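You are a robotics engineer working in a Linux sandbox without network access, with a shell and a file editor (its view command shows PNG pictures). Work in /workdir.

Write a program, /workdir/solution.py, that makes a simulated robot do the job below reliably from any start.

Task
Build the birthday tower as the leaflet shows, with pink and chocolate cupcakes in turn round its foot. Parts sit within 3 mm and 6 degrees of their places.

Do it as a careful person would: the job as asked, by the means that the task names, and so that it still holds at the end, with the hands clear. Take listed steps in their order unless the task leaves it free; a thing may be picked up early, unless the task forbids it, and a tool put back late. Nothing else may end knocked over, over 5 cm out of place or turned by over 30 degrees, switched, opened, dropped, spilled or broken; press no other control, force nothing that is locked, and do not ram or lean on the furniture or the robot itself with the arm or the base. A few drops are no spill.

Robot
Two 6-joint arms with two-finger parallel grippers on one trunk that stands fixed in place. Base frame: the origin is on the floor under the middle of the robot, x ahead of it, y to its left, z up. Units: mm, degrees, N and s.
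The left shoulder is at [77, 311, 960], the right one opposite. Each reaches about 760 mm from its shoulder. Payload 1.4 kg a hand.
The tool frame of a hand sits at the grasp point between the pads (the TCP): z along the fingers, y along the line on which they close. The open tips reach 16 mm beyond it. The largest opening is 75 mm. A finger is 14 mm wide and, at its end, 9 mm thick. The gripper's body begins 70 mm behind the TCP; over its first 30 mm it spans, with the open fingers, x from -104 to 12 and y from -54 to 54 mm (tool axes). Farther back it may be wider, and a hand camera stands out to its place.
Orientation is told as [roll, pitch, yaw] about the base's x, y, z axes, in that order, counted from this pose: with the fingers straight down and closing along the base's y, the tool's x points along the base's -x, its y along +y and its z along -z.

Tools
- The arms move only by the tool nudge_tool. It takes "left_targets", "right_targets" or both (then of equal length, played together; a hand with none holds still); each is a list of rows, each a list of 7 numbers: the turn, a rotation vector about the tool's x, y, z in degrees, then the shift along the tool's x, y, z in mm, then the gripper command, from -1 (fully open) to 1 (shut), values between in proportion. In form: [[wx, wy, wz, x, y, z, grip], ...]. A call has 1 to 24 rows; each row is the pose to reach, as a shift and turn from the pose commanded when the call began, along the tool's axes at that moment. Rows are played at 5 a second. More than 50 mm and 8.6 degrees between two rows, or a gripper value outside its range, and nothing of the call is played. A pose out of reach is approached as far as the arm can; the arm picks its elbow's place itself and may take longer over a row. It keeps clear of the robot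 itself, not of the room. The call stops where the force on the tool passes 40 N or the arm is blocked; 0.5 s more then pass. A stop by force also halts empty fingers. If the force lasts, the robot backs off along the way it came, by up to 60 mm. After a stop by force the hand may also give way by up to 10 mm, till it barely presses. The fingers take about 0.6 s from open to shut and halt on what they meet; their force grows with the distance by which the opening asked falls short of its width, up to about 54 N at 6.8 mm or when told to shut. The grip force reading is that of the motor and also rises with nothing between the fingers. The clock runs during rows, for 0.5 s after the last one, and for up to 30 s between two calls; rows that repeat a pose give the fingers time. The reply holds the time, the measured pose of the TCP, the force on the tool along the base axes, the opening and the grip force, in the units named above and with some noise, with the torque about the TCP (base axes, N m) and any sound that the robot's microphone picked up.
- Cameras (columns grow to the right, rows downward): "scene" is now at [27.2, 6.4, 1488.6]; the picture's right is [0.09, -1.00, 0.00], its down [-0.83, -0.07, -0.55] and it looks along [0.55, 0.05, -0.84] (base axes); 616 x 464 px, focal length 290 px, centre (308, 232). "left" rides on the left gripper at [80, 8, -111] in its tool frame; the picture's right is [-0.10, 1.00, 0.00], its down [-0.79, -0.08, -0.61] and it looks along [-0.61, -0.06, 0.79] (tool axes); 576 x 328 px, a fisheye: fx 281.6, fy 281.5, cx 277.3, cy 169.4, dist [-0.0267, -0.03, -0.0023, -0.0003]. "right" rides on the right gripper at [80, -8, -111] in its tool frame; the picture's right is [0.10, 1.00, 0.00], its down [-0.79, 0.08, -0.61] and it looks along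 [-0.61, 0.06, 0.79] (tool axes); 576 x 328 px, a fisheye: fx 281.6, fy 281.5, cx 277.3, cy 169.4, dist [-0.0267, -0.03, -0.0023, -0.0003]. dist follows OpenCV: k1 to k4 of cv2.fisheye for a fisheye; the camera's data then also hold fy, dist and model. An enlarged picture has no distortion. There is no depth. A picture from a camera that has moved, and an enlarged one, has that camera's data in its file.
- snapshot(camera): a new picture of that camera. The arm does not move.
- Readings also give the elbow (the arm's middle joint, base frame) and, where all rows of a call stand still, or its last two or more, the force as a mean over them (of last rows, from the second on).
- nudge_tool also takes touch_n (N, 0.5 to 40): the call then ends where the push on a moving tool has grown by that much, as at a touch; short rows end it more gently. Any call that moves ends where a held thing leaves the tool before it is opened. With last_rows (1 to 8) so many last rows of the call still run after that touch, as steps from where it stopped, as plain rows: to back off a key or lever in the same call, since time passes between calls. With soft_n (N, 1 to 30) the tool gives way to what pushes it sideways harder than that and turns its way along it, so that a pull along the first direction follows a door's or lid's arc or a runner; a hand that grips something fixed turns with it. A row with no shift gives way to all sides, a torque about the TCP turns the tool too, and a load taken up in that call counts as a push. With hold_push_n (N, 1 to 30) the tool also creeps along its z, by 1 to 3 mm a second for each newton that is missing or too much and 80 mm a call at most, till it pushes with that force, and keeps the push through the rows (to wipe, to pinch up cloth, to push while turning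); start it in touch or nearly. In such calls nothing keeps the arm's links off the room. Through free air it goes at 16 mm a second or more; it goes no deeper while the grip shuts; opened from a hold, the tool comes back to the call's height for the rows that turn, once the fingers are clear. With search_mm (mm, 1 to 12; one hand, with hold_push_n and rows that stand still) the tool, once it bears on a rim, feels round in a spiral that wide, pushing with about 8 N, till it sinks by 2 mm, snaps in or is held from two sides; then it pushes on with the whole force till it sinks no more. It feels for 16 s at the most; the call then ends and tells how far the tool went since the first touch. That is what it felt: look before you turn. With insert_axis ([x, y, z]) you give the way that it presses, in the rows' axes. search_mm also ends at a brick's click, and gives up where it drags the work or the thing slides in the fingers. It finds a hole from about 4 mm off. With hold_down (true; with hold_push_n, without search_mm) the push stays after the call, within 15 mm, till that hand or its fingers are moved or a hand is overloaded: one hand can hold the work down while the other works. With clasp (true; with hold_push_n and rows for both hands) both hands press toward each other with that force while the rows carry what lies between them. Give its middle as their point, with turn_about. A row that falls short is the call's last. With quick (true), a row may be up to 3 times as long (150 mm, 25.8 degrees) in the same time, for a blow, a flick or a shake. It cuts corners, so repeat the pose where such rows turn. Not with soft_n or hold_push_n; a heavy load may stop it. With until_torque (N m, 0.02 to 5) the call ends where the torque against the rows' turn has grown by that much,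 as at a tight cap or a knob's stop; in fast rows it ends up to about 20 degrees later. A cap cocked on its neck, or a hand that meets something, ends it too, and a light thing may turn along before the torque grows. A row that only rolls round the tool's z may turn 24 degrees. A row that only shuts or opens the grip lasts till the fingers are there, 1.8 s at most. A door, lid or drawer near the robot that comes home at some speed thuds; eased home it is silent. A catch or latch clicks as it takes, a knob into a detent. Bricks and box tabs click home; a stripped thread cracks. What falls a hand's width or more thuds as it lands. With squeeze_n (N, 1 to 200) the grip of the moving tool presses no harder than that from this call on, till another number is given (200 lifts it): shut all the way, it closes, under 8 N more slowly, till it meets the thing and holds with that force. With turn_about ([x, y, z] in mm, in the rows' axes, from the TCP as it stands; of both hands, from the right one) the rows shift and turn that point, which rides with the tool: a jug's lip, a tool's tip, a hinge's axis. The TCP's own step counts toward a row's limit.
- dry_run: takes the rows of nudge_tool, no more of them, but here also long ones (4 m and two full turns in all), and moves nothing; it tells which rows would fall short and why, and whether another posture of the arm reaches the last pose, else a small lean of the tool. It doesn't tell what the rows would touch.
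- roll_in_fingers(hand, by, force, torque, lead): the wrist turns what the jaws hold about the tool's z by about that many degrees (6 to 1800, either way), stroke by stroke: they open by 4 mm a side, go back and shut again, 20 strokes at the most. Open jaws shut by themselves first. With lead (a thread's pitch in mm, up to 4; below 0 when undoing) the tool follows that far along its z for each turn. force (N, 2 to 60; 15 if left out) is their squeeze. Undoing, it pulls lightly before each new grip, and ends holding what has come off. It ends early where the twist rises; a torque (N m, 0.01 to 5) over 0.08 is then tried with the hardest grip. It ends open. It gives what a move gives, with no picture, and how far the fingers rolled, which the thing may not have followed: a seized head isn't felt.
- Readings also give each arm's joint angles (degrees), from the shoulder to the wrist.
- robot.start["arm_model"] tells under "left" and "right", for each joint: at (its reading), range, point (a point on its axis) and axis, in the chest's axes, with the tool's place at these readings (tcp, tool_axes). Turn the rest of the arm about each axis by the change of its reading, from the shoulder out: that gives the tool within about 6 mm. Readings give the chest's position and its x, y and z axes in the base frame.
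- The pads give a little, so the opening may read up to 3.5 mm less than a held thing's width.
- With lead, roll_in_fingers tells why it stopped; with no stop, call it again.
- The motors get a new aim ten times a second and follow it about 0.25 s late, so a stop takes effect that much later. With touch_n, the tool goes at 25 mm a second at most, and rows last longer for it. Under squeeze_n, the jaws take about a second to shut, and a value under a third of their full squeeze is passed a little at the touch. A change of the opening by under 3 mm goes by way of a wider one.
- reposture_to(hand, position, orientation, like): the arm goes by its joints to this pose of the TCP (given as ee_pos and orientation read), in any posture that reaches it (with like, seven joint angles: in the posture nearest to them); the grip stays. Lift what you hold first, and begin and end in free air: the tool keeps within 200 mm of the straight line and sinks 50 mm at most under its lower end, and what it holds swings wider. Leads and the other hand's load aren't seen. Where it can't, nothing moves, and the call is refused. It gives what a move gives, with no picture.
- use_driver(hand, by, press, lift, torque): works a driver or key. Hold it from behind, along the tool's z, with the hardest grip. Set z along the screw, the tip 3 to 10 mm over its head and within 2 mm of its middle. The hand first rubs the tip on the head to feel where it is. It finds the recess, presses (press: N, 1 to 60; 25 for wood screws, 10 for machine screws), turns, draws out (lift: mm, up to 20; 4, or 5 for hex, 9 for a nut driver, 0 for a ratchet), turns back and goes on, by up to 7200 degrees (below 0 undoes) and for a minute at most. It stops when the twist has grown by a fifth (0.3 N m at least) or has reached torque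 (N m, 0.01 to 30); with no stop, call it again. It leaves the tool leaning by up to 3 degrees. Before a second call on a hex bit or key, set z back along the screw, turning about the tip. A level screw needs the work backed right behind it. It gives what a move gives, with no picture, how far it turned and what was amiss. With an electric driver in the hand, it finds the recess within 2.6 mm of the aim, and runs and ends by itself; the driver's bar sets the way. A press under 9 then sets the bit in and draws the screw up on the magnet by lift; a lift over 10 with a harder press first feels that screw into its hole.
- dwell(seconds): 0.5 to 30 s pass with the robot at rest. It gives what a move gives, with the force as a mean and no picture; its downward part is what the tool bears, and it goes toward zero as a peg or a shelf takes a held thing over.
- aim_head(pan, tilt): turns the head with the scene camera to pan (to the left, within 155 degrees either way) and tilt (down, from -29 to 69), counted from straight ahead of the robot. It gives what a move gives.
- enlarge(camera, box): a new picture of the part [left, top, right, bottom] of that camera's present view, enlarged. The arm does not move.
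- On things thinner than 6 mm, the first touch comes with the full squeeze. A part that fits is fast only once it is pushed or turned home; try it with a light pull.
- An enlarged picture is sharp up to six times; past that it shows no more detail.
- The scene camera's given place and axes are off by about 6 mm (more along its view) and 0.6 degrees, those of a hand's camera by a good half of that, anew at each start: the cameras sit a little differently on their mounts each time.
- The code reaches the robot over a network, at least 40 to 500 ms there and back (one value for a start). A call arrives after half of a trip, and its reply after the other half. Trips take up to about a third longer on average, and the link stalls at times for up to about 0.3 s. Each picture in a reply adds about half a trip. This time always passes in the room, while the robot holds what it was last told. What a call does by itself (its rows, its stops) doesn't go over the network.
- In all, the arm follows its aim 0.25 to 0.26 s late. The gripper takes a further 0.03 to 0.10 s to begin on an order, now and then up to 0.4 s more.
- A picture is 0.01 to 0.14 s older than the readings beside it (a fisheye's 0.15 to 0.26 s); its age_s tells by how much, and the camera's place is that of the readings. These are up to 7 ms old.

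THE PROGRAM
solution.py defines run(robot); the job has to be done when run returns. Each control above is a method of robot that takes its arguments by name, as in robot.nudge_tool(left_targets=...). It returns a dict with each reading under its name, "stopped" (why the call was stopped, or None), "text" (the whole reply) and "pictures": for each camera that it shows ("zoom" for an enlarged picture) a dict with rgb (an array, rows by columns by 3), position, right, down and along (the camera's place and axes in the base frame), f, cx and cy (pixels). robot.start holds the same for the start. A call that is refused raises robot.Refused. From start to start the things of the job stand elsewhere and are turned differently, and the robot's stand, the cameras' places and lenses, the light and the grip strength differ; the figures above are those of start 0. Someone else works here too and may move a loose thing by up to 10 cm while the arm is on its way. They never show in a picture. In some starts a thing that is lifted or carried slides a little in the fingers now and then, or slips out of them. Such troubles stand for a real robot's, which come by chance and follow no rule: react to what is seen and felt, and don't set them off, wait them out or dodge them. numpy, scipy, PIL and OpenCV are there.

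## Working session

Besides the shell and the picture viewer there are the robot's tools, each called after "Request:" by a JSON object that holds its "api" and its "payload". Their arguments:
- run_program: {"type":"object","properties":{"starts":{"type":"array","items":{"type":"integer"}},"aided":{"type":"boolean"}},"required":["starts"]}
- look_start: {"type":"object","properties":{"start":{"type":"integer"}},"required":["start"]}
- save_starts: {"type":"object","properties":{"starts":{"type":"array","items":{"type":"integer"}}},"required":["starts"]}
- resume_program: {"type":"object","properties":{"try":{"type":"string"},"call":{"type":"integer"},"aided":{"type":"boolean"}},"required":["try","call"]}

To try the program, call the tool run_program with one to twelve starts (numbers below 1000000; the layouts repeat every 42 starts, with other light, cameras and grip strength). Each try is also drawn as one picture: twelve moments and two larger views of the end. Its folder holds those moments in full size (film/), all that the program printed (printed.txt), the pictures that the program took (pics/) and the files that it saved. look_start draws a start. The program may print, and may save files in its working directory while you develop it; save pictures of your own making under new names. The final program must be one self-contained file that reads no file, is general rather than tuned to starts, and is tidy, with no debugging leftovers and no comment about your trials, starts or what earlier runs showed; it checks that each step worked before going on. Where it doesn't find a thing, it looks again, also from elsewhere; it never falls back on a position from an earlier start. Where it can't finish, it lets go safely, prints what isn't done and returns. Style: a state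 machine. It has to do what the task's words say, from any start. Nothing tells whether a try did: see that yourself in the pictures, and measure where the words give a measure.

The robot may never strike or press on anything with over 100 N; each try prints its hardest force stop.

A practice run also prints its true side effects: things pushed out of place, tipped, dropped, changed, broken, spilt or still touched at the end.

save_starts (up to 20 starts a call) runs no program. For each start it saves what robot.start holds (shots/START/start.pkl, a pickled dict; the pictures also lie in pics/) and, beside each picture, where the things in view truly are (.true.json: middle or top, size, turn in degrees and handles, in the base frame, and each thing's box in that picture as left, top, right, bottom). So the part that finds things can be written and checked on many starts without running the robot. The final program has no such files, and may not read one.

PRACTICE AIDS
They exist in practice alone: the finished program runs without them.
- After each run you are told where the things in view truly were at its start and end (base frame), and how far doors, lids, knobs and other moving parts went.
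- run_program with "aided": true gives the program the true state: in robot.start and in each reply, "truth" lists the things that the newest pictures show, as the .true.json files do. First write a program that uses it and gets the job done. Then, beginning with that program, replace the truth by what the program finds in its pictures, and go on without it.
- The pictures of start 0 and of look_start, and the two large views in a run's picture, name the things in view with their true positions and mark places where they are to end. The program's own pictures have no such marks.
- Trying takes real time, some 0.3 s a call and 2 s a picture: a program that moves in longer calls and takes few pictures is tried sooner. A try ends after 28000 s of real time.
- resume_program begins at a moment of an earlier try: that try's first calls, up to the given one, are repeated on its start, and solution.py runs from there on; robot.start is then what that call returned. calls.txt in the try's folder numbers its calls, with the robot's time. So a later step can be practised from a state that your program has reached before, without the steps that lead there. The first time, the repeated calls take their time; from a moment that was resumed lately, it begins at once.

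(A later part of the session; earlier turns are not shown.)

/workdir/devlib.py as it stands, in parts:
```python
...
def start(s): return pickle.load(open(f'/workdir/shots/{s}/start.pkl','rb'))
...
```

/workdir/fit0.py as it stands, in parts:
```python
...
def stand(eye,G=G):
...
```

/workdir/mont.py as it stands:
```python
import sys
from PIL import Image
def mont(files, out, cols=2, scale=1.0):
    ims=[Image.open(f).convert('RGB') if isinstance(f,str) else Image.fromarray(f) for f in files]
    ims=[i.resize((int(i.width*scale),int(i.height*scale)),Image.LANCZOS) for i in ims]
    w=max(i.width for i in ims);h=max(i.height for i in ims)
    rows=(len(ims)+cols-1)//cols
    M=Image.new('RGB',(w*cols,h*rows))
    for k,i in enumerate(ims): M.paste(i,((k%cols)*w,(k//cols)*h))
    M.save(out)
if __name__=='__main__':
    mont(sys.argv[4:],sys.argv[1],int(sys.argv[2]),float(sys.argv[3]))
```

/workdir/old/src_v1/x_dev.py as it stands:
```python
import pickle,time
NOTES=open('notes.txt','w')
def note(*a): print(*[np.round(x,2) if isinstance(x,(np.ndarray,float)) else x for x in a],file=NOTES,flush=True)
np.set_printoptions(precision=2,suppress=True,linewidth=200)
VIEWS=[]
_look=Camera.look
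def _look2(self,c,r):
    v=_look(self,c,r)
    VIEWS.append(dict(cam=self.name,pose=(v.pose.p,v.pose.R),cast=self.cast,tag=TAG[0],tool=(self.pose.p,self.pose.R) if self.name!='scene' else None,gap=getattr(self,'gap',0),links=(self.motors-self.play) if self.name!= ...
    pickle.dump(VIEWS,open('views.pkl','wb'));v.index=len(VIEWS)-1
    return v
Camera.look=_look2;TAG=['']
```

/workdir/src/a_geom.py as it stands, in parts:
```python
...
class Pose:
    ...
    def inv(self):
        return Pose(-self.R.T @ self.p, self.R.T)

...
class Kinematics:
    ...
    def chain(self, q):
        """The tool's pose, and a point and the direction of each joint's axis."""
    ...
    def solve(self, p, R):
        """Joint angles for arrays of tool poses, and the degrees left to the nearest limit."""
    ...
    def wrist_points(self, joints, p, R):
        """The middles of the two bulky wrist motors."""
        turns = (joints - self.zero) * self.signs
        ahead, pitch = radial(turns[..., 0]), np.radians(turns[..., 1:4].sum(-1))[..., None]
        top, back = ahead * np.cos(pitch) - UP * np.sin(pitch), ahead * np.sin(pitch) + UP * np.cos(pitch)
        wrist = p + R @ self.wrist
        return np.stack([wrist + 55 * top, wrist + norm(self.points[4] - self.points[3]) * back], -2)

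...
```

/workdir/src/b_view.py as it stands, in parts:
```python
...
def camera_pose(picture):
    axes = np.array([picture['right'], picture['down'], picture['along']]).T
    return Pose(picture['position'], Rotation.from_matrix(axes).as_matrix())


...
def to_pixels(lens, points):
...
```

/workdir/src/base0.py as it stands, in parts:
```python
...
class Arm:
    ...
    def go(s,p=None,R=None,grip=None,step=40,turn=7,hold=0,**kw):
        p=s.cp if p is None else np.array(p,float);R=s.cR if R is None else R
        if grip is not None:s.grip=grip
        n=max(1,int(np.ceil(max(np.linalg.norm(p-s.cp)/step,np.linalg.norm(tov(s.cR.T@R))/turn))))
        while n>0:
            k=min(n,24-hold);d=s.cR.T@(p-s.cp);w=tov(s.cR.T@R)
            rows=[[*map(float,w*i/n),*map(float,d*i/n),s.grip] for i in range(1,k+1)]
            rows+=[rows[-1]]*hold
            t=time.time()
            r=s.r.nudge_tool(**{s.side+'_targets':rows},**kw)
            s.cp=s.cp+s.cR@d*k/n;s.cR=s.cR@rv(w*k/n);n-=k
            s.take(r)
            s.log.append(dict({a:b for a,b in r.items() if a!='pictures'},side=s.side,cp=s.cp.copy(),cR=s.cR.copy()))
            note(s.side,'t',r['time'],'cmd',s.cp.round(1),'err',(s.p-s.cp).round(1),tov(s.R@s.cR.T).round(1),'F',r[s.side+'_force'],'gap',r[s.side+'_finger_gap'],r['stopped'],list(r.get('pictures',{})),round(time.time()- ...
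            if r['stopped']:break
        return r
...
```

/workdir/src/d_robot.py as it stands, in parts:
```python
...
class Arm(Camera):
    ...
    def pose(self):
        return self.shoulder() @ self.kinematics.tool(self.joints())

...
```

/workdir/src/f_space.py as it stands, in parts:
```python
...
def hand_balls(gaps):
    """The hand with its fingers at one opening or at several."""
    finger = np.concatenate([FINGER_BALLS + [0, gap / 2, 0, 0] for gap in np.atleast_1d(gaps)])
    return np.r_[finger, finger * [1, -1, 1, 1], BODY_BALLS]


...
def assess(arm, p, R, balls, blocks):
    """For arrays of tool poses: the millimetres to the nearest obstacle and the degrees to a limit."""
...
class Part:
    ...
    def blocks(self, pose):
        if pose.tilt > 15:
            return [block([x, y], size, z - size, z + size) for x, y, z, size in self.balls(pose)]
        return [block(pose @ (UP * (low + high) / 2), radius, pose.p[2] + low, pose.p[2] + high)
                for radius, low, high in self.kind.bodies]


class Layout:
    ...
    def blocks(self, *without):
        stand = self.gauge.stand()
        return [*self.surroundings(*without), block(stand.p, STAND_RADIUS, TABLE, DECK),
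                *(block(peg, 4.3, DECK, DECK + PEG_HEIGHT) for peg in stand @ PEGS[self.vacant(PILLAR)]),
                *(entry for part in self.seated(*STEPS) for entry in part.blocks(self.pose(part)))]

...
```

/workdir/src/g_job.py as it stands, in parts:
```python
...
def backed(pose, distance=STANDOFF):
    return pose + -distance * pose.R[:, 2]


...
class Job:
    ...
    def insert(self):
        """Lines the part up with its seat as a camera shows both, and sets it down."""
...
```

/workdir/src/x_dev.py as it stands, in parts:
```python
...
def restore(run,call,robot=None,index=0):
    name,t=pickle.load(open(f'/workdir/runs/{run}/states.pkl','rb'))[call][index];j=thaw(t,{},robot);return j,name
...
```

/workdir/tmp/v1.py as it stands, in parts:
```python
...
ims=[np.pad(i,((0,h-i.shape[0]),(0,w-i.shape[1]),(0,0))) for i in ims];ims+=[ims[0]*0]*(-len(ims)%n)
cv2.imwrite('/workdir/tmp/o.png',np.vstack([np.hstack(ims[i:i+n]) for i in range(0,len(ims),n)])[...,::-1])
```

```bash
cd /workdir && export OMP_NUM_THREADS=1 && grep -v -e "stops so far" -e seated -e "survey " -e STOPPED -e TEXT runs/043_start45/notes.txt | grep -n "" | sed -n '/DROP pink/,$p' | cut -c1-330 | awk 'NR<140' | grep -v -e settle -e "stand left" | tail -95
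```

```text
159:220 393 STATE carry
160:220 393 carry 6.15 1.32
161:221 397 DROP pink cupcake [471.08  21.89 862.44]
162:224 401 SETBACK emulated slip
163:224 401 STATE recover
164:227 406 STATE survey
165:235 412 fallen (0.89, [474.0, 22.0, 762.0], 0) (0.8, [643.0, 248.0, 740.0], 0) (0.57, [621.0, 238.0, 757.0], 77)
166:235 412 STATE search
167:237 430 fallen
168:239 433 fallen
169:241 437 fallen
170:245 446 fallen (0.84, [640.0, 252.0, 740.0], 0)
171:245 446 STATE choose
172:247 451 plan pink cupcake [474.13  21.77 762.06] 1 6.92 35.0
173:247 451 STATE fetch
174:251 460 part 0.93 [-1.27 -1.71 -0.53  0.07  1.1   0.33]
176:253 464 gap 39.6 [-1.77  1.16 -1.28  0.12  0.37 -0.08]
177:254 466 STATE carry
178:254 466 carry 8.0 0.92
179:255 468 STATE insert
180:256 468 held 0.87 [-0.1  -0.38  0.17 -0.27  1.13  0.19] 39.4
181:256 468 in hand [-0.36 -0.05 -0.02  1.17 -0.13 -0.  ]
183:256 468 seat [-1.13  2.   15.78] 1.4
185:259 472 insert [-0.08  0.48 -0.21] [ 0.08 -0.1  -0.03]
186:260 472 grip (0.8974358974358975, -1.5645410023565773) (0.9210526315789473, -1.5592471040275768)
187:260 472 STATE release
188:264 476 placed 0.87 [-0.06  0.16 -1.17  0.87  1.18  0.01]
189:264 476 STATE choose
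190:264 476 STATE turn
191:264 476 turn [-69.3  69.3   0. ] -56.39 [444.54 -63.82 762.  ] (0, 20) 6.34
194:272 488 ring gap 48.9
195:275 494 lag [6.15 4.18 0.   0.   0.   3.04]
197:277 496 STATE choose
198:277 496 STATE turn
199:277 496 turn [-69.3 -69.3   0. ] -93.79 [444.54 -63.82 762.  ] (0, 20) 6.34
202:285 510 ring gap 49.0
203:289 519 lag [8.99 7.58 0.   0.   0.   2.94]
205:291 521 STATE choose
206:291 521 plan pink cupcake [639.62 252.36 739.82] 3 -3.62 30.0
207:291 521 SETBACK no grip on a pink cupcake has room
208:291 521 STATE recover
209:293 525 STATE survey
210:302 533 fallen (0.81, [643.0, 248.0, 740.0], 0) (0.53, [622.0, 237.0, 756.0], 76)
211:302 533 STATE search
212:304 551 fallen
213:306 554 fallen
214:308 557 fallen
215:312 566 fallen (0.89, [641.0, 253.0, 740.0], 0) (0.63, [629.0, 243.0, 756.0], 76)
216:312 566 STATE choose
217:314 572 plan pink cupcake [640.88 252.57 739.87] 3 -0.49 35.0
218:314 572 STATE fetch
219:316 578 trouble stopped in row 22 (left hand): the force on the tool passed its limit at 40 N (the readings are from after the stop); the commanded pose is now the measured one [ 97.11 -49.43 -63.66  -4.12 -22.04 -12.16] 22 [ -7.51  56.67  47.42  75.39  67.52 -42.97]
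220:316 578 SETBACK the left arm was held up: stopped in row 22 (left hand): the force on the tool passed its limit at 40 N (the readings are from after the stop); the commanded pose is now the measured one
221:316 578 STATE recover
222:318 581 STATE survey
223:326 586 fallen (0.8, [643.0, 249.0, 740.0], 0) (0.57, [621.0, 239.0, 757.0], 78)
224:326 586 STATE search
225:328 603 fallen
226:330 606 fallen (0.6, [811.0, -256.0, 757.0], 77)
227:330 606 STATE choose
228:330 606 plan pink cupcake [ 810.87 -256.17  756.71] 3 -191.2 50.0
229:330 606 SETBACK no grip on a pink cupcake has room
230:330 606 STATE recover
231:332 609 STATE survey
232:340 614 fallen (0.79, [643.0, 248.0, 740.0], 0) (0.51, [625.0, 232.0, 757.0], 77)
233:340 614 STATE search
234:342 637 fallen
235:344 640 fallen
236:346 643 fallen
237:350 652 fallen (0.56, [637.0, 250.0, 740.0], 0)
238:350 652 STATE choose
239:352 657 plan pink cupcake [637.32 250.26 740.05] 3 -0.2 30.0
240:352 657 STATE fetch
241:354 664 trouble out of reach [ 62.9  -49.18 -55.64  -4.95 -13.39 -10.97] 20 [ -4.06  56.54  47.89  66.77  75.23 -33.83]
242:354 664 SETBACK the left arm was held up: out of reach
243:354 664 STATE recover
244:356 666 STATE survey
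245:357 671 trouble out of reach [-79.56 -18.6  156.91   5.69  12.99  11.3 ] 19 [-51.28  16.79 107.9   37.99  72.46 -10.51]
246:357 671 SETBACK the left arm was held up: out of reach
247:357 671 STATE recover
248:359 673 STATE survey
249:367 676 fallen (0.8, [643.0, 249.0, 740.0], 0) (0.56, [620.0, 240.0, 756.0], 76)
250:367 676 STATE search
251:369 695 fallen
252:371 698 fallen
253:373 701 fallen
254:377 710 fallen (0.64, [641.0, 253.0, 740.0], 0)
255:377 710 STATE choose
256:379 716 plan pink cupcake [640.5  253.36 739.97] 3 -0.06 35.0
257:379 716 STATE fetch
258:381 722 trouble out of reach [ 82.11 -54.07 -58.81  -3.41 -18.23 -11.76] 22 [ -8.19  56.84  47.98  71.38  66.57 -44.14]
259:381 722 SETBACK the left arm was held up: out of reach
260:381 722 STATE recover
261:382 723 trouble stopped in row 1 (left hand): the force on the tool passed its limit at 43 N (the readings are from after the stop); the commanded pose is now the measured one [15.1   5.3  -8.4  -0.51 -4.    0.06] 2 [ -7.47  56.96  46.06  76.8   67.64 -43.46]
262:383 725 STATE survey
```

```bash
cd /workdir && export OMP_NUM_THREADS=1 && grep -E "^(31[4-8]|35[2-8]) " runs/043_start45/notes.txt | grep -v -e "stops so far" | cut -c1-400; grep -h TEXT runs/043_*/notes.txt | cut -d' ' -f4- | sed 's/[0-9.-]\+/N/g' | sort | uniq -c | sort -rn | head -20 | cut -c1-300
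cat > tmp/a1.py <<'E'
import sys;sys.path.insert(0,'/workdir')
from devlib import *
j,n=restore('043_start45',314,None,-1);a=j.arms['left'];L=j.layout
print(n,j.gauge.stand().p,j.gauge.state[:6],a.pose.p)
for k,v in L.fixtures.items():print(k,np.round(v[0],1) if v else None)
for p in L.parts:print(p.kind.name,L.pose(p).p)
print([np.round(x[:2]) for x in L.fixtures['leaflet']])
for q in ([-7.51,56.67,47.42,75.39,67.52,-42.97],[-4.06,56.54,47.89,66.77,75.23,-33.83]):
    q=np.array(q)+j.gauge.state[:6];t,p,ax=a.kinematics.chain(q);print(q,'tcp',t.p,'pitch',np.degrees(np.arccos(-t.R[2,2])));print(p)
    print(a.kinematics.wrist_points(q,t.p,t.R),assess(a,t.p,t.R,hand_balls(58),L.blocks()))
g=backed(j.part.pose@j.hold);print(g.p,g.R,a.solve(g.p,g.R))
E
python tmp/a1.py
```

```text
314 572 plan pink cupcake [640.88 252.57 739.87] 3 -0.49 35.0
314 572 STATE fetch
316 578 TEXT stopped in row 22 (left hand): the force on the tool passed its limit at 40 N (the readings are from after the stop); the commanded pose is now the measured one
316 578 STOPPED stopped in row 22 (left hand): the force on the tool passed its limit at 40 N (the readings are from after the stop); the commanded pose is now the measured one
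316 578 trouble stopped in row 22 (left hand): the force on the tool passed its limit at 40 N (the readings are from after the stop); the commanded pose is now the measured one [ 97.11 -49.43 -63.66  -4.12 -22.04 -12.16] 22 [ -7.51  56.67  47.42  75.39  67.52 -42.97]
316 578 SETBACK the left arm was held up: stopped in row 22 (left hand): the force on the tool passed its limit at 40 N (the readings are from after the stop); the commanded pose is now the measured one
316 578 STATE recover
318 581 STATE survey
352 657 plan pink cupcake [637.32 250.26 740.05] 3 -0.2 30.0
352 657 STATE fetch
354 664 trouble out of reach [ 62.9  -49.18 -55.64  -4.95 -13.39 -10.97] 20 [ -4.06  56.54  47.89  66.77  75.23 -33.83]
354 664 SETBACK the left arm was held up: out of reach
354 664 STATE recover
356 666 STATE survey
357 671 trouble out of reach [-79.56 -18.6  156.91   5.69  12.99  11.3 ] 19 [-51.28  16.79 107.9   37.99  72.46 -10.51]
357 671 SETBACK the left arm was held up: out of reach
357 671 STATE recover
    214 stops so far: N, the hardest at N N
      5 stopped in row N (left hand): the force on the tool passed its limit at N N (the readings are from after the stop); the commanded pose is now the measured one
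      4 heard: thud
      1 stopped in row N (left hand): the held thing left the tool; the commanded pose is now the measured one
      1 left hand out of reach, approached as far as the arm can: row N (row N: the arm can't take that pose from this posture; short by N mm and N degrees)
fetch [456.56 -54.8  762.  ] [ 0.39  0.05  0.95 -1.72  0.64 -1.72] [ 239.5   541.95 1017.31]
rack [ 372.9 -366.4    1.    -0.1   45.   100.     0.   740.   762. ]
tray [519.9 182.1  -1.    0.  162.   90.    0.  740.  744.5]
riser [ 518.3 -382.2    1.     0.     0.     0.    36.   740.   785. ]
leaflet [ 916.5 -233.8    1.     0.    40.    20.     0.   740.  1000. ]
clutter [ 546.3 -732.2    1.     0.     0.     0.    10.   740.   900. ]
pillar [450.17 -99.59 762.  ]
pillar [411.76 -48.41 762.  ]
pillar [501.36 -61.18 762.  ]
pillar [462.94 -10.   762.  ]
pink cupcake [534.94   4.03 762.  ]
pink cupcake [ 515.38 -133.18  762.  ]
pink cupcake [642.92 248.34 740.06]
chocolate cupcake [409.5  137.24 744.  ]
chocolate cupcake [479.47 221.31 744.  ]
chocolate cupcake [562.86 123.17 744.  ]
chocolate cupcake [641.02 130.28 744.  ]
cake [ 518.32 -381.57  785.  ]
candle [ 354.18 -291.21  762.  ]
candle [ 346.84 -387.05  762.  ]
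candle [ 350.55 -339.16  762.  ]
candle [ 343.19 -434.8   762.  ]
pink cupcake [640.88 252.57 739.87]
[array([ 917., -234.]), array([ 765., -204.]), array([ 753., -174.]), array([ 753., -144.]), array([ 753., -114.]), array([757., -84.]), array([757., -54.]), array([761., -24.]), array([761.,   6.]), array([765.,  36.]), array([765.,  66.]), array([765.,  96.]), array([769., 126.]), array([769., 156.]), array([773., 186.]), array([773., 216.])]
[ -7.12  56.72  48.37  73.67  68.16 -44.69] tcp [527.19 324.97 858.43] pitch 21.87122626312351
[[  59.9   300.    919.1 ]
 [  79.73  302.48  960.  ]
 [ 298.79  329.84 1104.85]
 [ 549.02  361.09 1098.96]
 [ 550.61  361.29 1025.01]
 [ 550.61  361.29 1025.01]]
[[ 605.17  368.1  1026.2 ]
 [ 549.02  361.09 1098.96]] (np.float64(45.0), np.float64(13.033356573772323))
[ -3.67  56.59  48.84  65.05  75.87 -35.55] tcp [557.03 316.06 853.82] pitch 16.980544175628545
[[  59.9   300.    919.1 ]
 [  79.84  301.28  960.  ]
 [ 299.83  315.39 1105.35]
 [ 551.44  331.52 1097.96]
 [ 563.65  332.31 1025.01]
 [ 563.65  332.31 1025.01]]
[[ 617.78  335.78 1034.11]
 [ 551.44  331.52 1097.96]] (np.float64(45.0), np.float64(16.087718816175972))
[622.33 278.09 806.92] [[-0.48  0.81  0.34]
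 [ 0.66  0.59 -0.46]
 [-0.57  0.   -0.82]] (array([ -2.92,  64.5 ,  48.95,  46.23,  61.27, -51.5 ]), np.float64(19.184835948801734))
```

View /workdir/runs/043_start45/film.png

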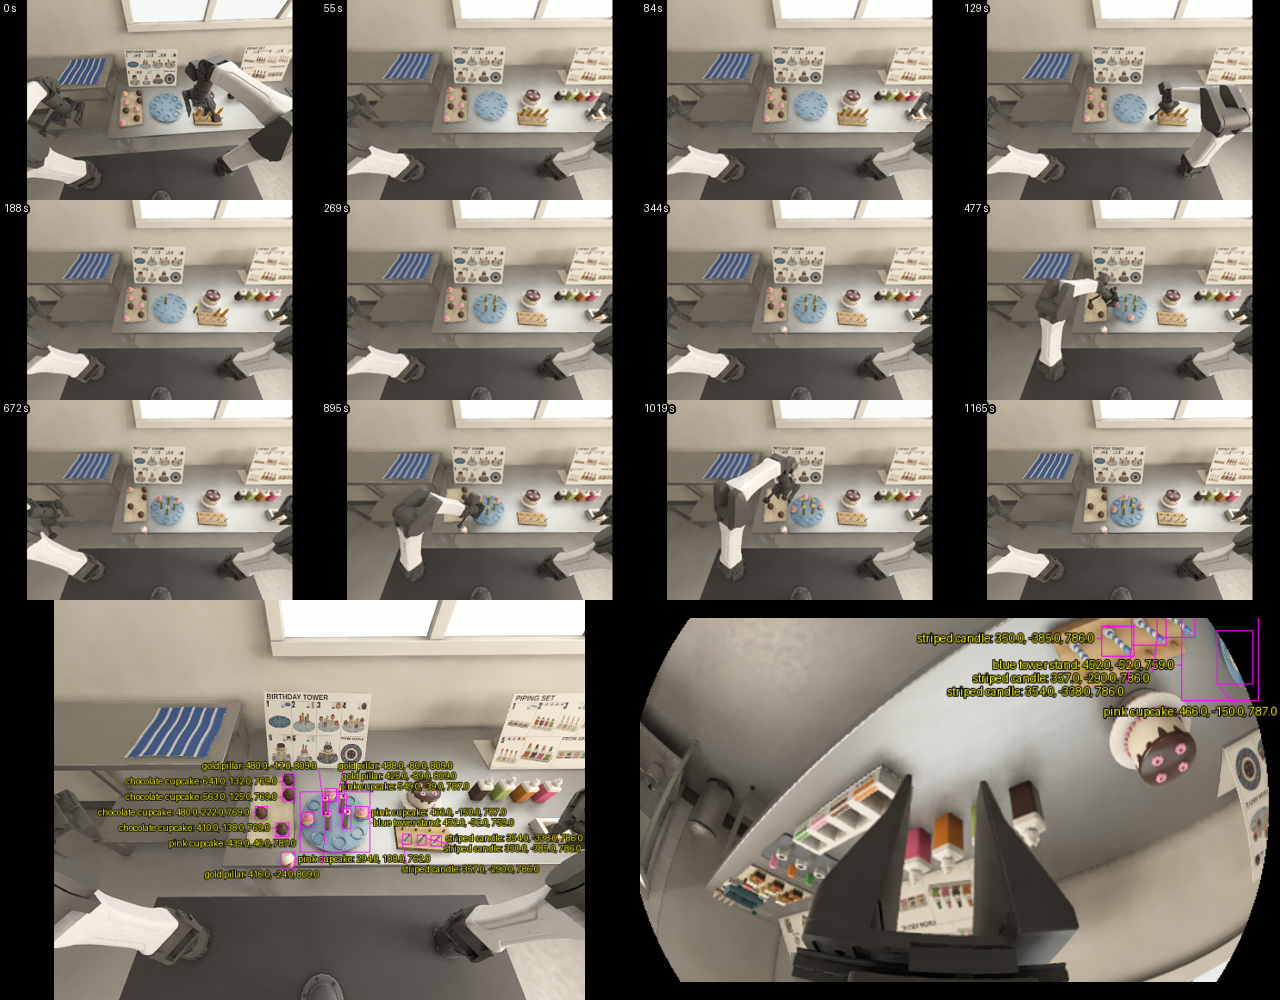

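```bash
cd /workdir && export OMP_NUM_THREADS=1 && ls shots shots/3 shots/3/pics 2>/dev/null | head -50; cat > tmp/a2.py <<'E'
import sys;sys.path.insert(0,'/workdir')
from devlib import *
ims=[]
for s in range(20):
    im=start(s)['pictures']['scene']['rgb'][:330,:460].copy();cv2.putText(im,str(s),(5,20),0,0.7,(255,255,0),2);ims.append(im)
cv2.imwrite('/workdir/tmp/o.png',np.vstack([np.hstack(ims[i:i+4]) for i in range(0,20,4)])[...,::-1])
E
python tmp/a2.py
```

```text
shots:
0
1
10
11
12
13
14
15
16
17
18
19
2
3
4
5
6
7
8
9

shots/3:
pics
start.pkl

shots/3/pics:
000_left.json
000_left.png
000_left.true.json
000_right.json
000_right.png
000_right.true.json
000_scene.json
000_scene.png
000_scene.true.json
```

View /workdir/tmp/o.png

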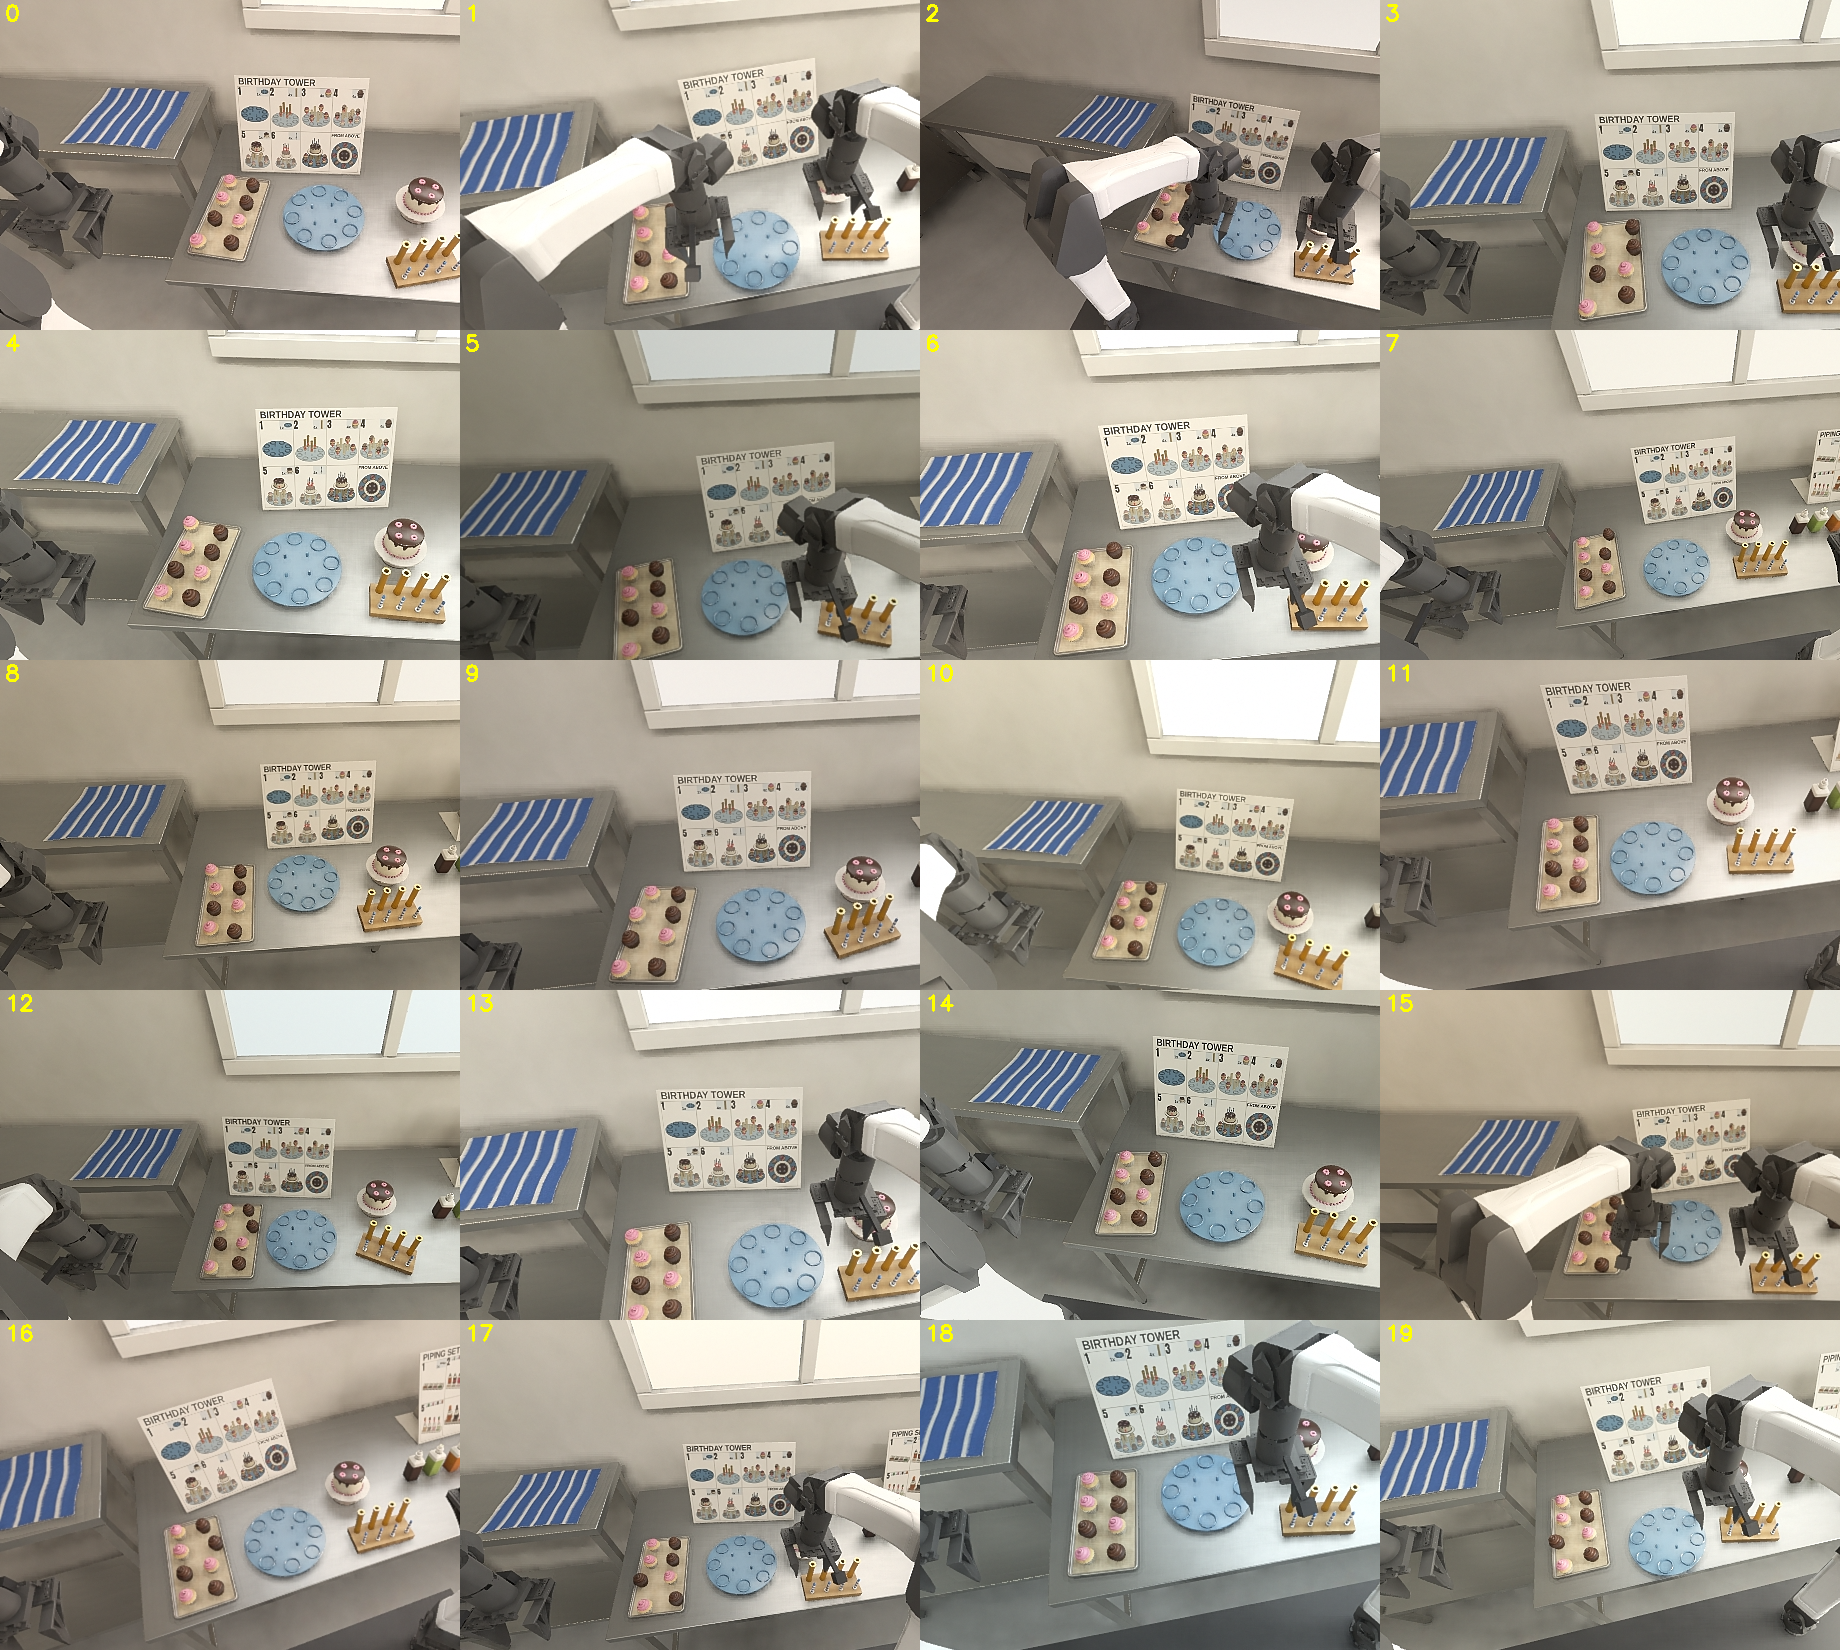

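```bash
cd /workdir && export OMP_NUM_THREADS=1 && cat > tmp/a2.py <<'E'
import sys;sys.path.insert(0,'/workdir')
from devlib import *
ims=[]
for s in (0,4,14):
    P=start(s)['pictures'];a=cv2.resize(P['scene']['rgb'][40:368,:288],None,fx=2,fy=2,interpolation=cv2.INTER_CUBIC);b=cv2.resize(P['left']['rgb'],None,fx=2,fy=2,interpolation=cv2.INTER_CUBIC)
    ims.append(np.hstack([a,b]))
cv2.imwrite('/workdir/tmp/o.png',np.vstack(ims)[...,::-1])
E
python tmp/a2.py
```

```text
(no output)
```

View /workdir/tmp/o.png

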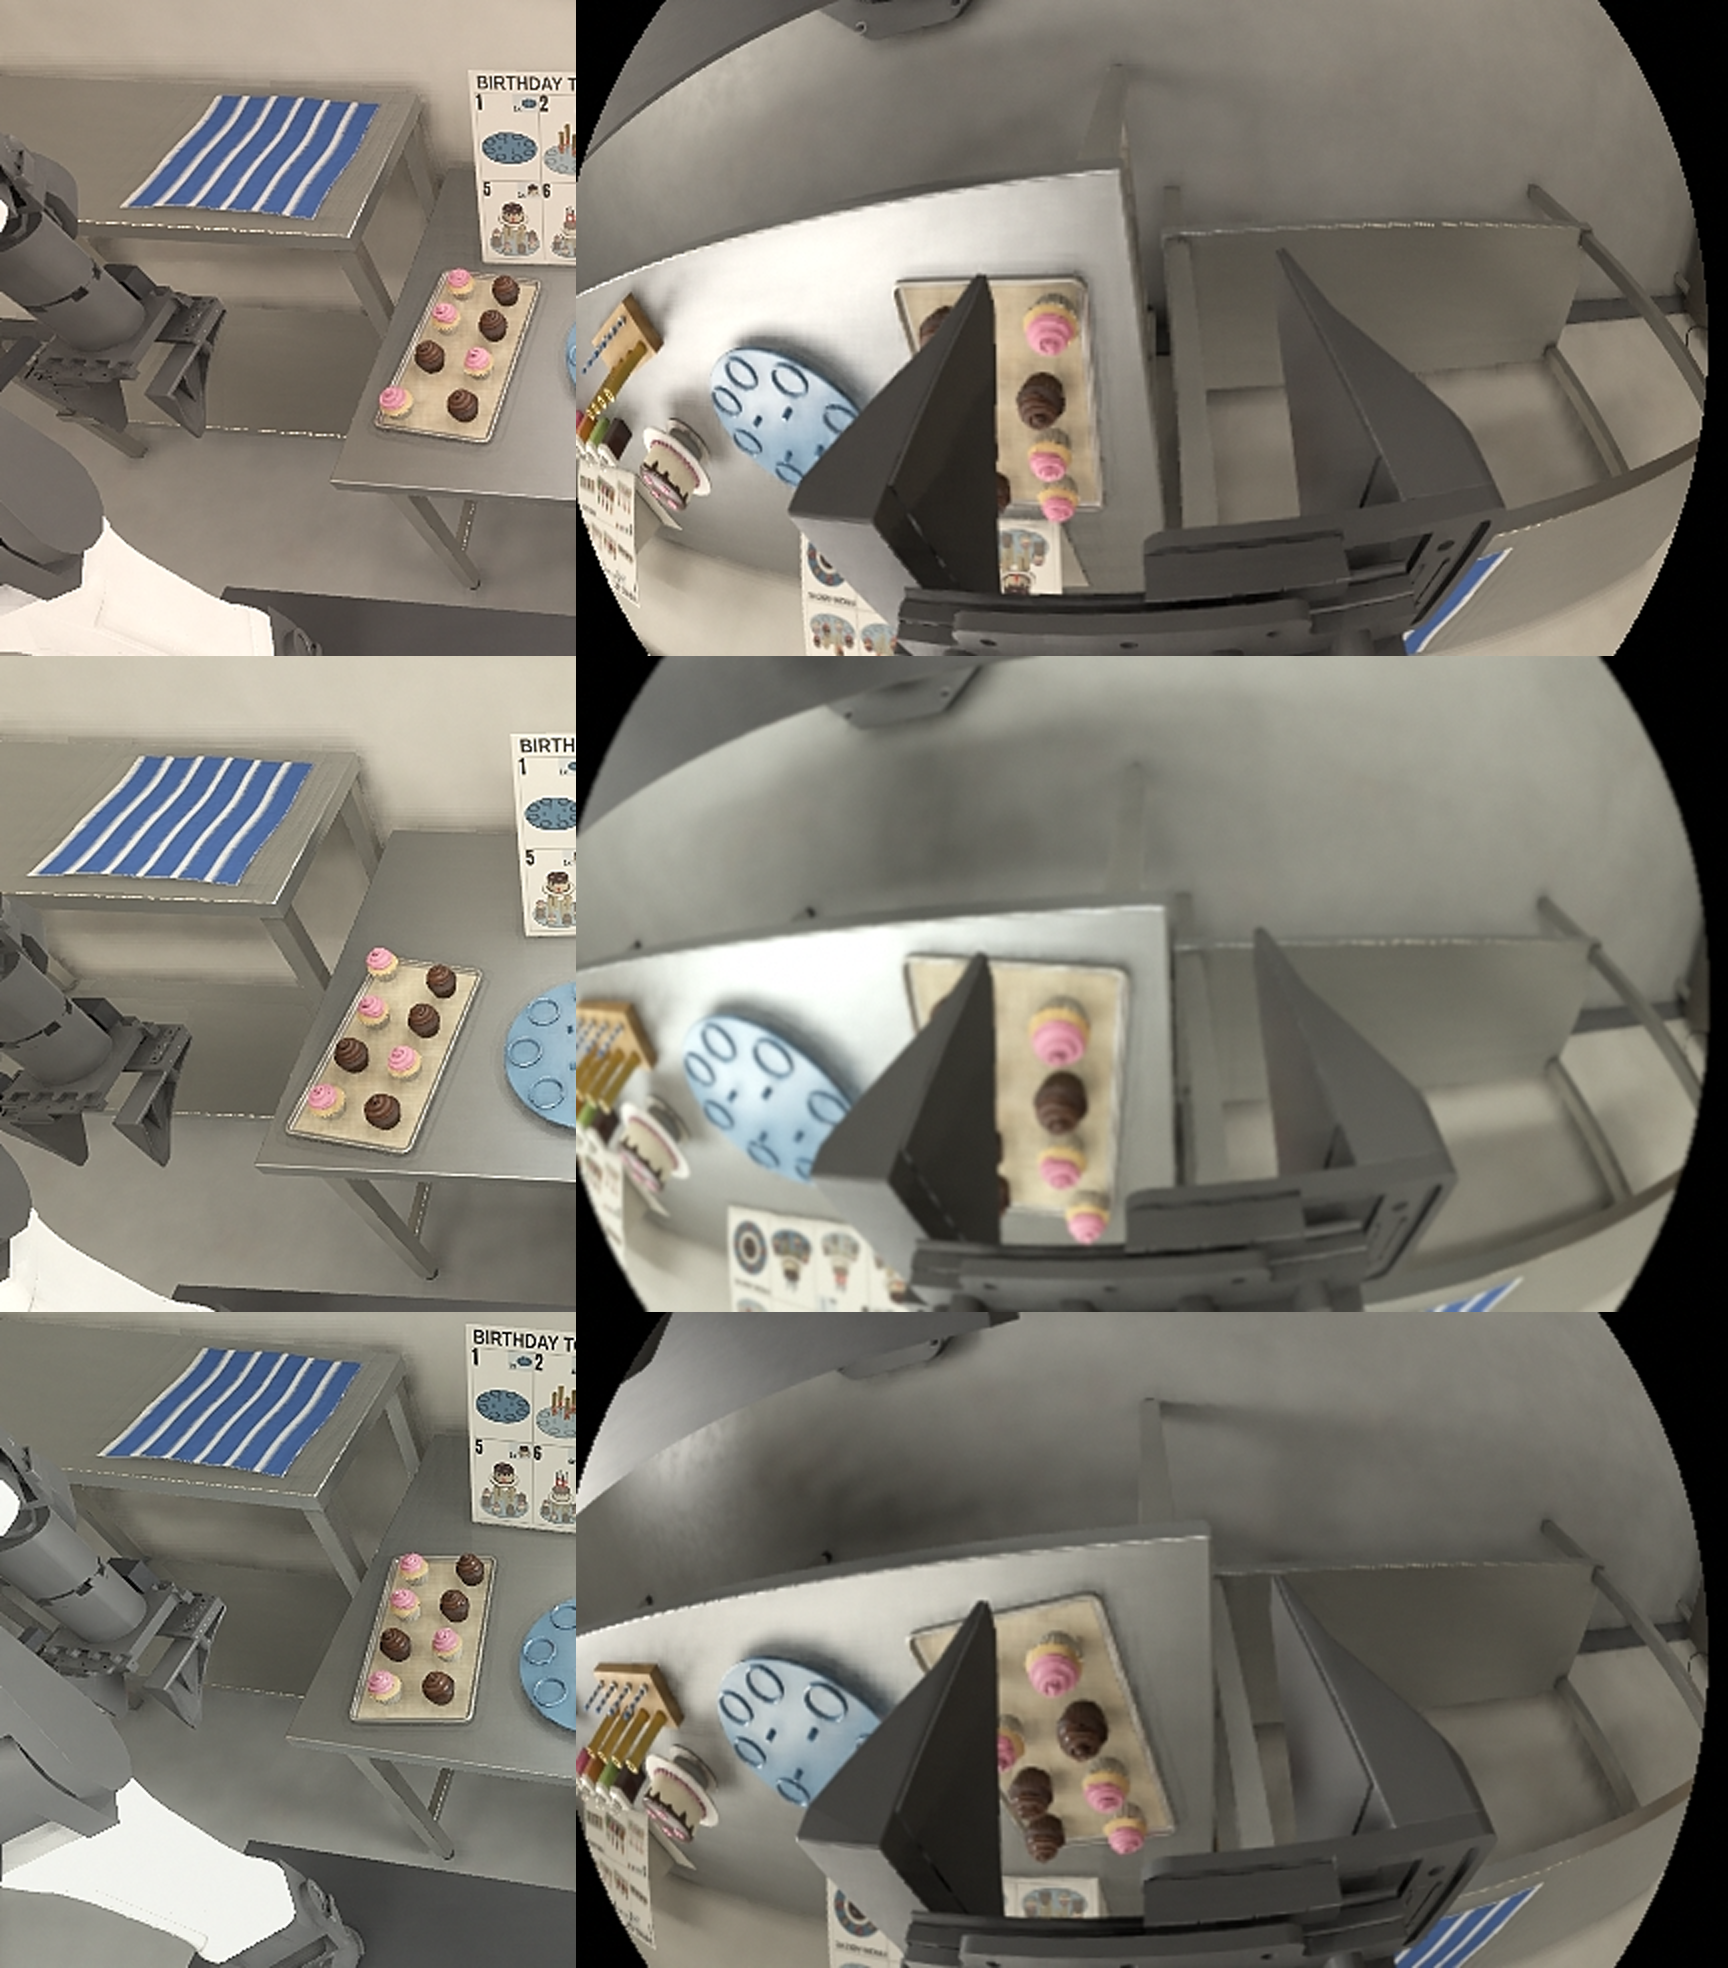

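```bash
cd /workdir && export OMP_NUM_THREADS=1 && cat > tmp/a3.py <<'E'
import sys;sys.path.insert(0,'/workdir')
from devlib import *
from scipy.optimize import least_squares
def proj(P,X):return to_pixels(P,camera_pose(P).inv()@X)
def onz(P,u,z):return np.r_[least_squares(lambda x:proj(P,np.r_[x,z])-u,[500,300]).x,z]
D={0:((61,143.5),(467,274.5),(179,158),(165.5,280.5),(223,124.5),(158,149),(209,86)),4:((14,149.5),(472,312),(138,163.5),(128,293.5),(195,128),(120,154),(180,88)),14:((50,111.5),(482,287),(159.5,131.5),(144.5,253),(215,101),(142,122),(202,60))}
for s,(a,b,c,d,e,f,g) in D.items():
    P=start(s)['pictures'];r=least_squares(lambda X:np.r_[proj(P['scene'],X)-a,proj(P['left'],X)-b],[600,700,900])
    print(s,'towel',r.x,r.fun,'| table fl',onz(P['scene'],d,740),'bl',onz(P['scene'],e,740))
    for z in (880,900,920):print('   ',z,'corner',onz(P['scene'],c,z),'back',onz(P['scene'],g,z),'towel fr',onz(P['scene'],f,z))
E
python tmp/a3.py
```

```text
0 towel [647.49 796.65 924.51] [-4.31 -2.58 -4.92 -2.67] | table fl [320.1 427.9 740. ] bl [1005.42  437.26  740.  ]
    880 corner [654.78 449.33 880.  ] back [1040.89  464.74  880.  ] towel fr [687.93 526.93 880.  ]
    900 corner [634.15 434.78 900.  ] back [1007.58  449.68  900.  ] towel fr [666.22 509.82 900.  ]
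    920 corner [613.53 420.22 920.  ] back [974.26 434.62 920.  ] towel fr [644.5  492.72 920.  ]
4 towel [660.45 827.6  945.75] [-1.2  -0.35 -1.53 -0.7 ] | table fl [349.25 488.92 740.  ] bl [1054.41  494.79  740.  ]
    880 corner [690.72 525.52 880.  ] back [1097.12  519.66  880.  ] towel fr [729.15 594.28 880.  ]
    900 corner [669.13 508.45 900.  ] back [1062.24  502.79  900.  ] towel fr [706.3  574.96 900.  ]
    920 corner [647.54 491.38 920.  ] back [1027.36  485.91  920.  ] towel fr [683.45 555.64 920.  ]
14 towel [669.61 890.99 915.57] [-5.01 -2.35 -6.53 -3.22] | table fl [330.58 516.3  740.  ] bl [1011.03  523.35  740.  ]
    880 corner [663.22 547.39 880.  ] back [1046.84  544.62  880.  ] towel fr [695.95 617.   880.  ]
    900 corner [642.1  529.64 900.  ] back [1013.06  526.96  900.  ] towel fr [673.76 596.96 900.  ]
    920 corner [620.99 511.89 920.  ] back [979.28 509.31 920.  ] towel fr [651.57 576.91 920.  ]
```

```bash
cd /workdir && cat > tmp/seg.py <<'E'
import sys
for a in sys.argv[1:]:
    d,c=a.split(':');on=False;print('==',a)
    for l in open(f'/workdir/runs/{d}/notes.txt'):
        w=l.split()
        if len(w)<3:continue
        if w[2]=='plan':
            if on:break
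            on=w[0]==c
        if on and w[2] in('plan','part','held','slid','in','seat','insert','grip','placed','SETBACK','astray'):print(l.rstrip()[:110])
E
python tmp/seg.py 043_start45:441 031_start8:349 031_start7:340 031_start4:373 031_start6:355 043_start13:411 037_start16:430
```

```text
== 043_start45:441
441 855 plan pink cupcake [640.51 252.88 739.89] 3 -0.02 35.0
444 862 part 0.8 [ 0.7  -4.22  3.18  0.24  0.21 -3.4 ]
454 879 held 0.83 [-1.54 -0.08 -1.5   0.17  1.18 -0.13] 39.6
454 879 slid 0.84 [-0.7  -0.33 -2.9   0.07  0.78  0.02]
454 879 in hand [ 0.02 -0.13  2.22  0.6   1.03  0.03]
454 879 seat [-0.72  0.15 22.41] 1.37
459 886 insert [ 2.13 -1.87  2.9 ] [ 0.43  0.47 -0.06]
461 887 held 0.84 [ 0.08 -0.11 -0.14 -0.13  0.01  0.08] 39.6
461 887 in hand [-0.09 -0.08  0.02  0.12 -0.09  0.02]
461 887 seat [ 4.51 -4.58 17.99] 1.26
463 890 insert [ 2.43 -1.39  2.53] [0.48 0.54 0.12]
465 892 held 0.84 [ 0.29 -0.08 -0.35  0.04  0.1  -0.02] 39.6
465 892 in hand [-0.1  -0.05 -0.01  0.03  0.1  -0.01]
465 892 seat [ 3.55 -2.55 17.99] 0.96
468 896 insert [ 0.52 -0.26  2.32] [0.29 0.3  0.02]
469 896 grip (0.7837837837837838, 0.07220857937284109) (0.8108108108108109, 0.16020733707273394)
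473 901 placed 0.82 [ 1.39  0.11 -0.43 -0.46 -0.03 -0.02]
== 031_start8:349
349 727 plan chocolate cupcake [683.76 171.57 744.  ] 0 6.6 40.0
352 735 part 0.84 [-3.76  1.98  1.75  0.02  0.02  4.83]
358 748 held 0.57 [-0.97 -0.04  0.44  0.13 -1.   -0.08] 38.0
358 748 slid 0.73 [-2.91 -0.15  4.74 -0.05  1.09  0.05]
358 748 in hand [ 0.29 -0.26 -0.52  1.    0.43 -0.02]
358 748 seat [ 0.78  3.9  17.36] 1.53
363 756 insert [ 1.62 -0.73  4.52] [ 0.2   0.32 -0.11]
365 757 held 0.6 [-1.27 -0.14  0.03  0.11 -0.31 -0.07] 38.0
365 757 slid 0.91 [-4.92 -0.56  8.69 -0.22  5.89  0.25]
365 757 in hand [ 0.29 -0.61 -1.27  5.39  2.38  0.01]
365 757 seat [ 3.33 -0.29 18.58] 5.26
370 766 insert [-1.33  0.39  0.84] [ 0.06 -0.27  0.08]
371 766 grip (0.8064516129032258, 0.252136234329555) (0.6333333333333333, 0.5051421809608883)
375 771 placed 0.76 [ 1.06 -2.62  0.68  1.58  0.63 -0.01]
380 785 part 0.79 [-1.41 -0.15  1.34 -0.42 -0.22 -0.  ]
386 799 seat [-1.75  0.72 22.61] 1.15
389 805 insert [ 0.9  -0.16  1.96] [-0.29  0.38 -0.17]
393 809 placed 0.95 [ 0.25  0.11  0.33 -0.08 -0.12  0.29]
== 031_start7:340
340 654 plan chocolate cupcake [696.89 211.68 744.  ] 0 6.81 45.0
343 662 part 0.9 [ 0.88 -3.22  1.13  0.02  0.05 -0.04]
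350 675 held 0.86 [ 0.44  0.25  0.25  0.07  0.97 -0.14] 35.6
350 675 in hand [ 0.17  0.17 -0.51  0.67  0.71  0.05]
350 675 seat [-0.68  1.94 14.53] 1.21
356 684 insert [ 0.89 -0.26  0.47] [ 0.02 -0.   -0.05]
357 684 grip (0.8666666666666667, -0.03781704900200111) (0.9, 0.2151576621994309)
361 688 placed 0.72 [ 1.39 -1.75 -0.85  1.52  0.94 -0.01]
366 701 part 0.85 [-1.15 -0.32  2.09 -0.29 -0.3  -0.  ]
371 713 seat [-2.73  2.38 20.52] 1.45
374 719 insert [1.17 0.21 1.93] [-0.08  0.79 -0.32]
378 723 placed 0.92 [ 0.91  0.44  0.22 -0.09 -0.29  0.23]
== 031_start4:373
373 676 plan chocolate cupcake [627.79 298.8  744.  ] 0 6.39 25.0
376 683 part 0.97 [ 1.26 -1.36  0.99  0.01 -0.   -0.1 ]
383 698 held 0.93 [-0.73  0.02 -0.15  0.37  0.07 -0.18] 40.0
383 698 in hand [ 0.07 -0.18  0.67  0.03  0.42  0.02]
383 698 seat [-1.74  4.17 19.03] 0.4
390 708 insert [1.1  0.17 0.17] [0.18 0.19 0.03]
391 708 grip (0.8484848484848485, 0.1649166157643549) (0.8125, 0.04351972144888805)
395 713 placed 0.89 [ 0.7  -1.   -0.04 -0.19  0.47  0.01]
401 727 part 0.84 [-1.32 -0.04  1.31 -0.27 -0.36 -0.  ]
407 740 seat [-2.12  2.31 20.05] 0.93
412 748 insert [2.21 0.05 1.46] [ 0.    0.42 -0.02]
416 752 placed 0.98 [ 0.95  0.33 -0.01  0.03 -0.23 -0.05]
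== 031_start6:355
355 659 plan chocolate cupcake [637.42 264.99 744.  ] 0 6.39 25.0
358 667 part 0.98 [ 0.78 -0.12  0.78  0.   -0.   -2.08]
367 684 held 0.89 [ 0.29  0.05  1.09  0.31  0.28 -0.17] 40.7
367 684 in hand [ 0.06  0.11 -0.94  0.27  0.36  0.02]
367 684 seat [ 1.28  0.46 17.28] 0.47
372 692 insert [ 0.75  0.98 -0.43] [-0.2   0.24  0.28]
373 692 grip (0.8823529411764706, -0.24627684483857593) (0.8529411764705882, -0.4474470668114918)
377 696 placed 0.74 [ 0.35  0.67 -0.46 -0.34  0.16  0.01]
383 710 part 0.71 [-1.49 -2.14  1.21 -0.32 -0.11 -0.  ]
388 723 seat [-1.69  0.73 21.91] 1.19
390 727 insert [0.65 0.21 1.95] [-0.36  0.76 -0.34]
394 731 placed 0.97 [ 0.33  0.2   0.14 -0.08 -0.26  0.05]
== 043_start13:411
411 766 plan candle [ 333.45 -387.04  762.  ] 0 7.9 30.0
414 772 part 0.93 [-1.4  -0.74  0.91 -0.01  0.04  5.54]
420 785 held 0.7 [-0.07 -0.02 -0.01  0.05 -0.05 -0.03] 6.2
420 785 slid 0.76 [-5.42  0.21  8.11 -0.07  6.25  0.04]
420 785 in hand [ 0.72  0.18 -0.68 -3.97  4.83 -0.  ]
420 785 seat [-3.37 -3.98 28.05] 5.99
425 794 insert [15.07 12.52 14.79] [-2.48  3.29 -0.18]
427 795 held 0.57 [-1.03  0.14 -0.27 -0.1  -1.25  0.06] 6.2
427 795 slid 0.73 [-3.21  0.35  4.21 -0.16 -2.4   0.09]
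427 795 in hand [ 0.28  0.3   0.04  1.69 -1.71  0.04]
427 795 seat [15.74 14.31 29.4 ] 6.75
431 802 insert [-0.39 -1.25 -1.37] [ 0.29 -0.03 -0.25]
432 802 grip (0.84375, 0.17305572408031367) (0.96875, 0.17004624336755114)
436 807 placed 0.9 [ 1.73  0.22  0.61  0.09 -0.34 -0.  ]
== 037_start16:430
430 1052 plan candle [ 388.37 -378.81  762.  ] 1 8.0 30.0
433 1060 part 0.93 [-2.7   1.01  0.14 -0.04  0.01  0.12]
439 1078 held 0.92 [-0.25  0.   -0.17 -0.06  0.09  0.04] 6.5
439 1078 in hand [0.08 0.03 0.3  0.03 0.11 0.  ]
439 1078 seat [-1.23  0.6  32.19] 0.9
445 1093 insert [ 0.76  0.26 -0.75] [-0.11  0.1   0.22]
446 1093 grip (1.0, 0.012244012326959819) (0.78125, 0.02209972326488696)
448 1097 held 0.86 [-0.03 -0.04 -0.   -0.01  0.08  0.01] 6.5
448 1097 in hand [ 0.03 -0.03  0.02 -0.01  0.08 -0.  ]
448 1097 seat [-0.09  0.3  28.81] 0.05
454 1111 insert [ 0.99  0.13 -0.49] [ 0.03  0.08 -0.13]
455 1111 grip (0.96875, 0.002528871828303636) (0.84375, 0.003752008377318816)
459 1119 placed 0.9 [ 2.23  0.    0.36  0.15 -0.11  0.  ]
```

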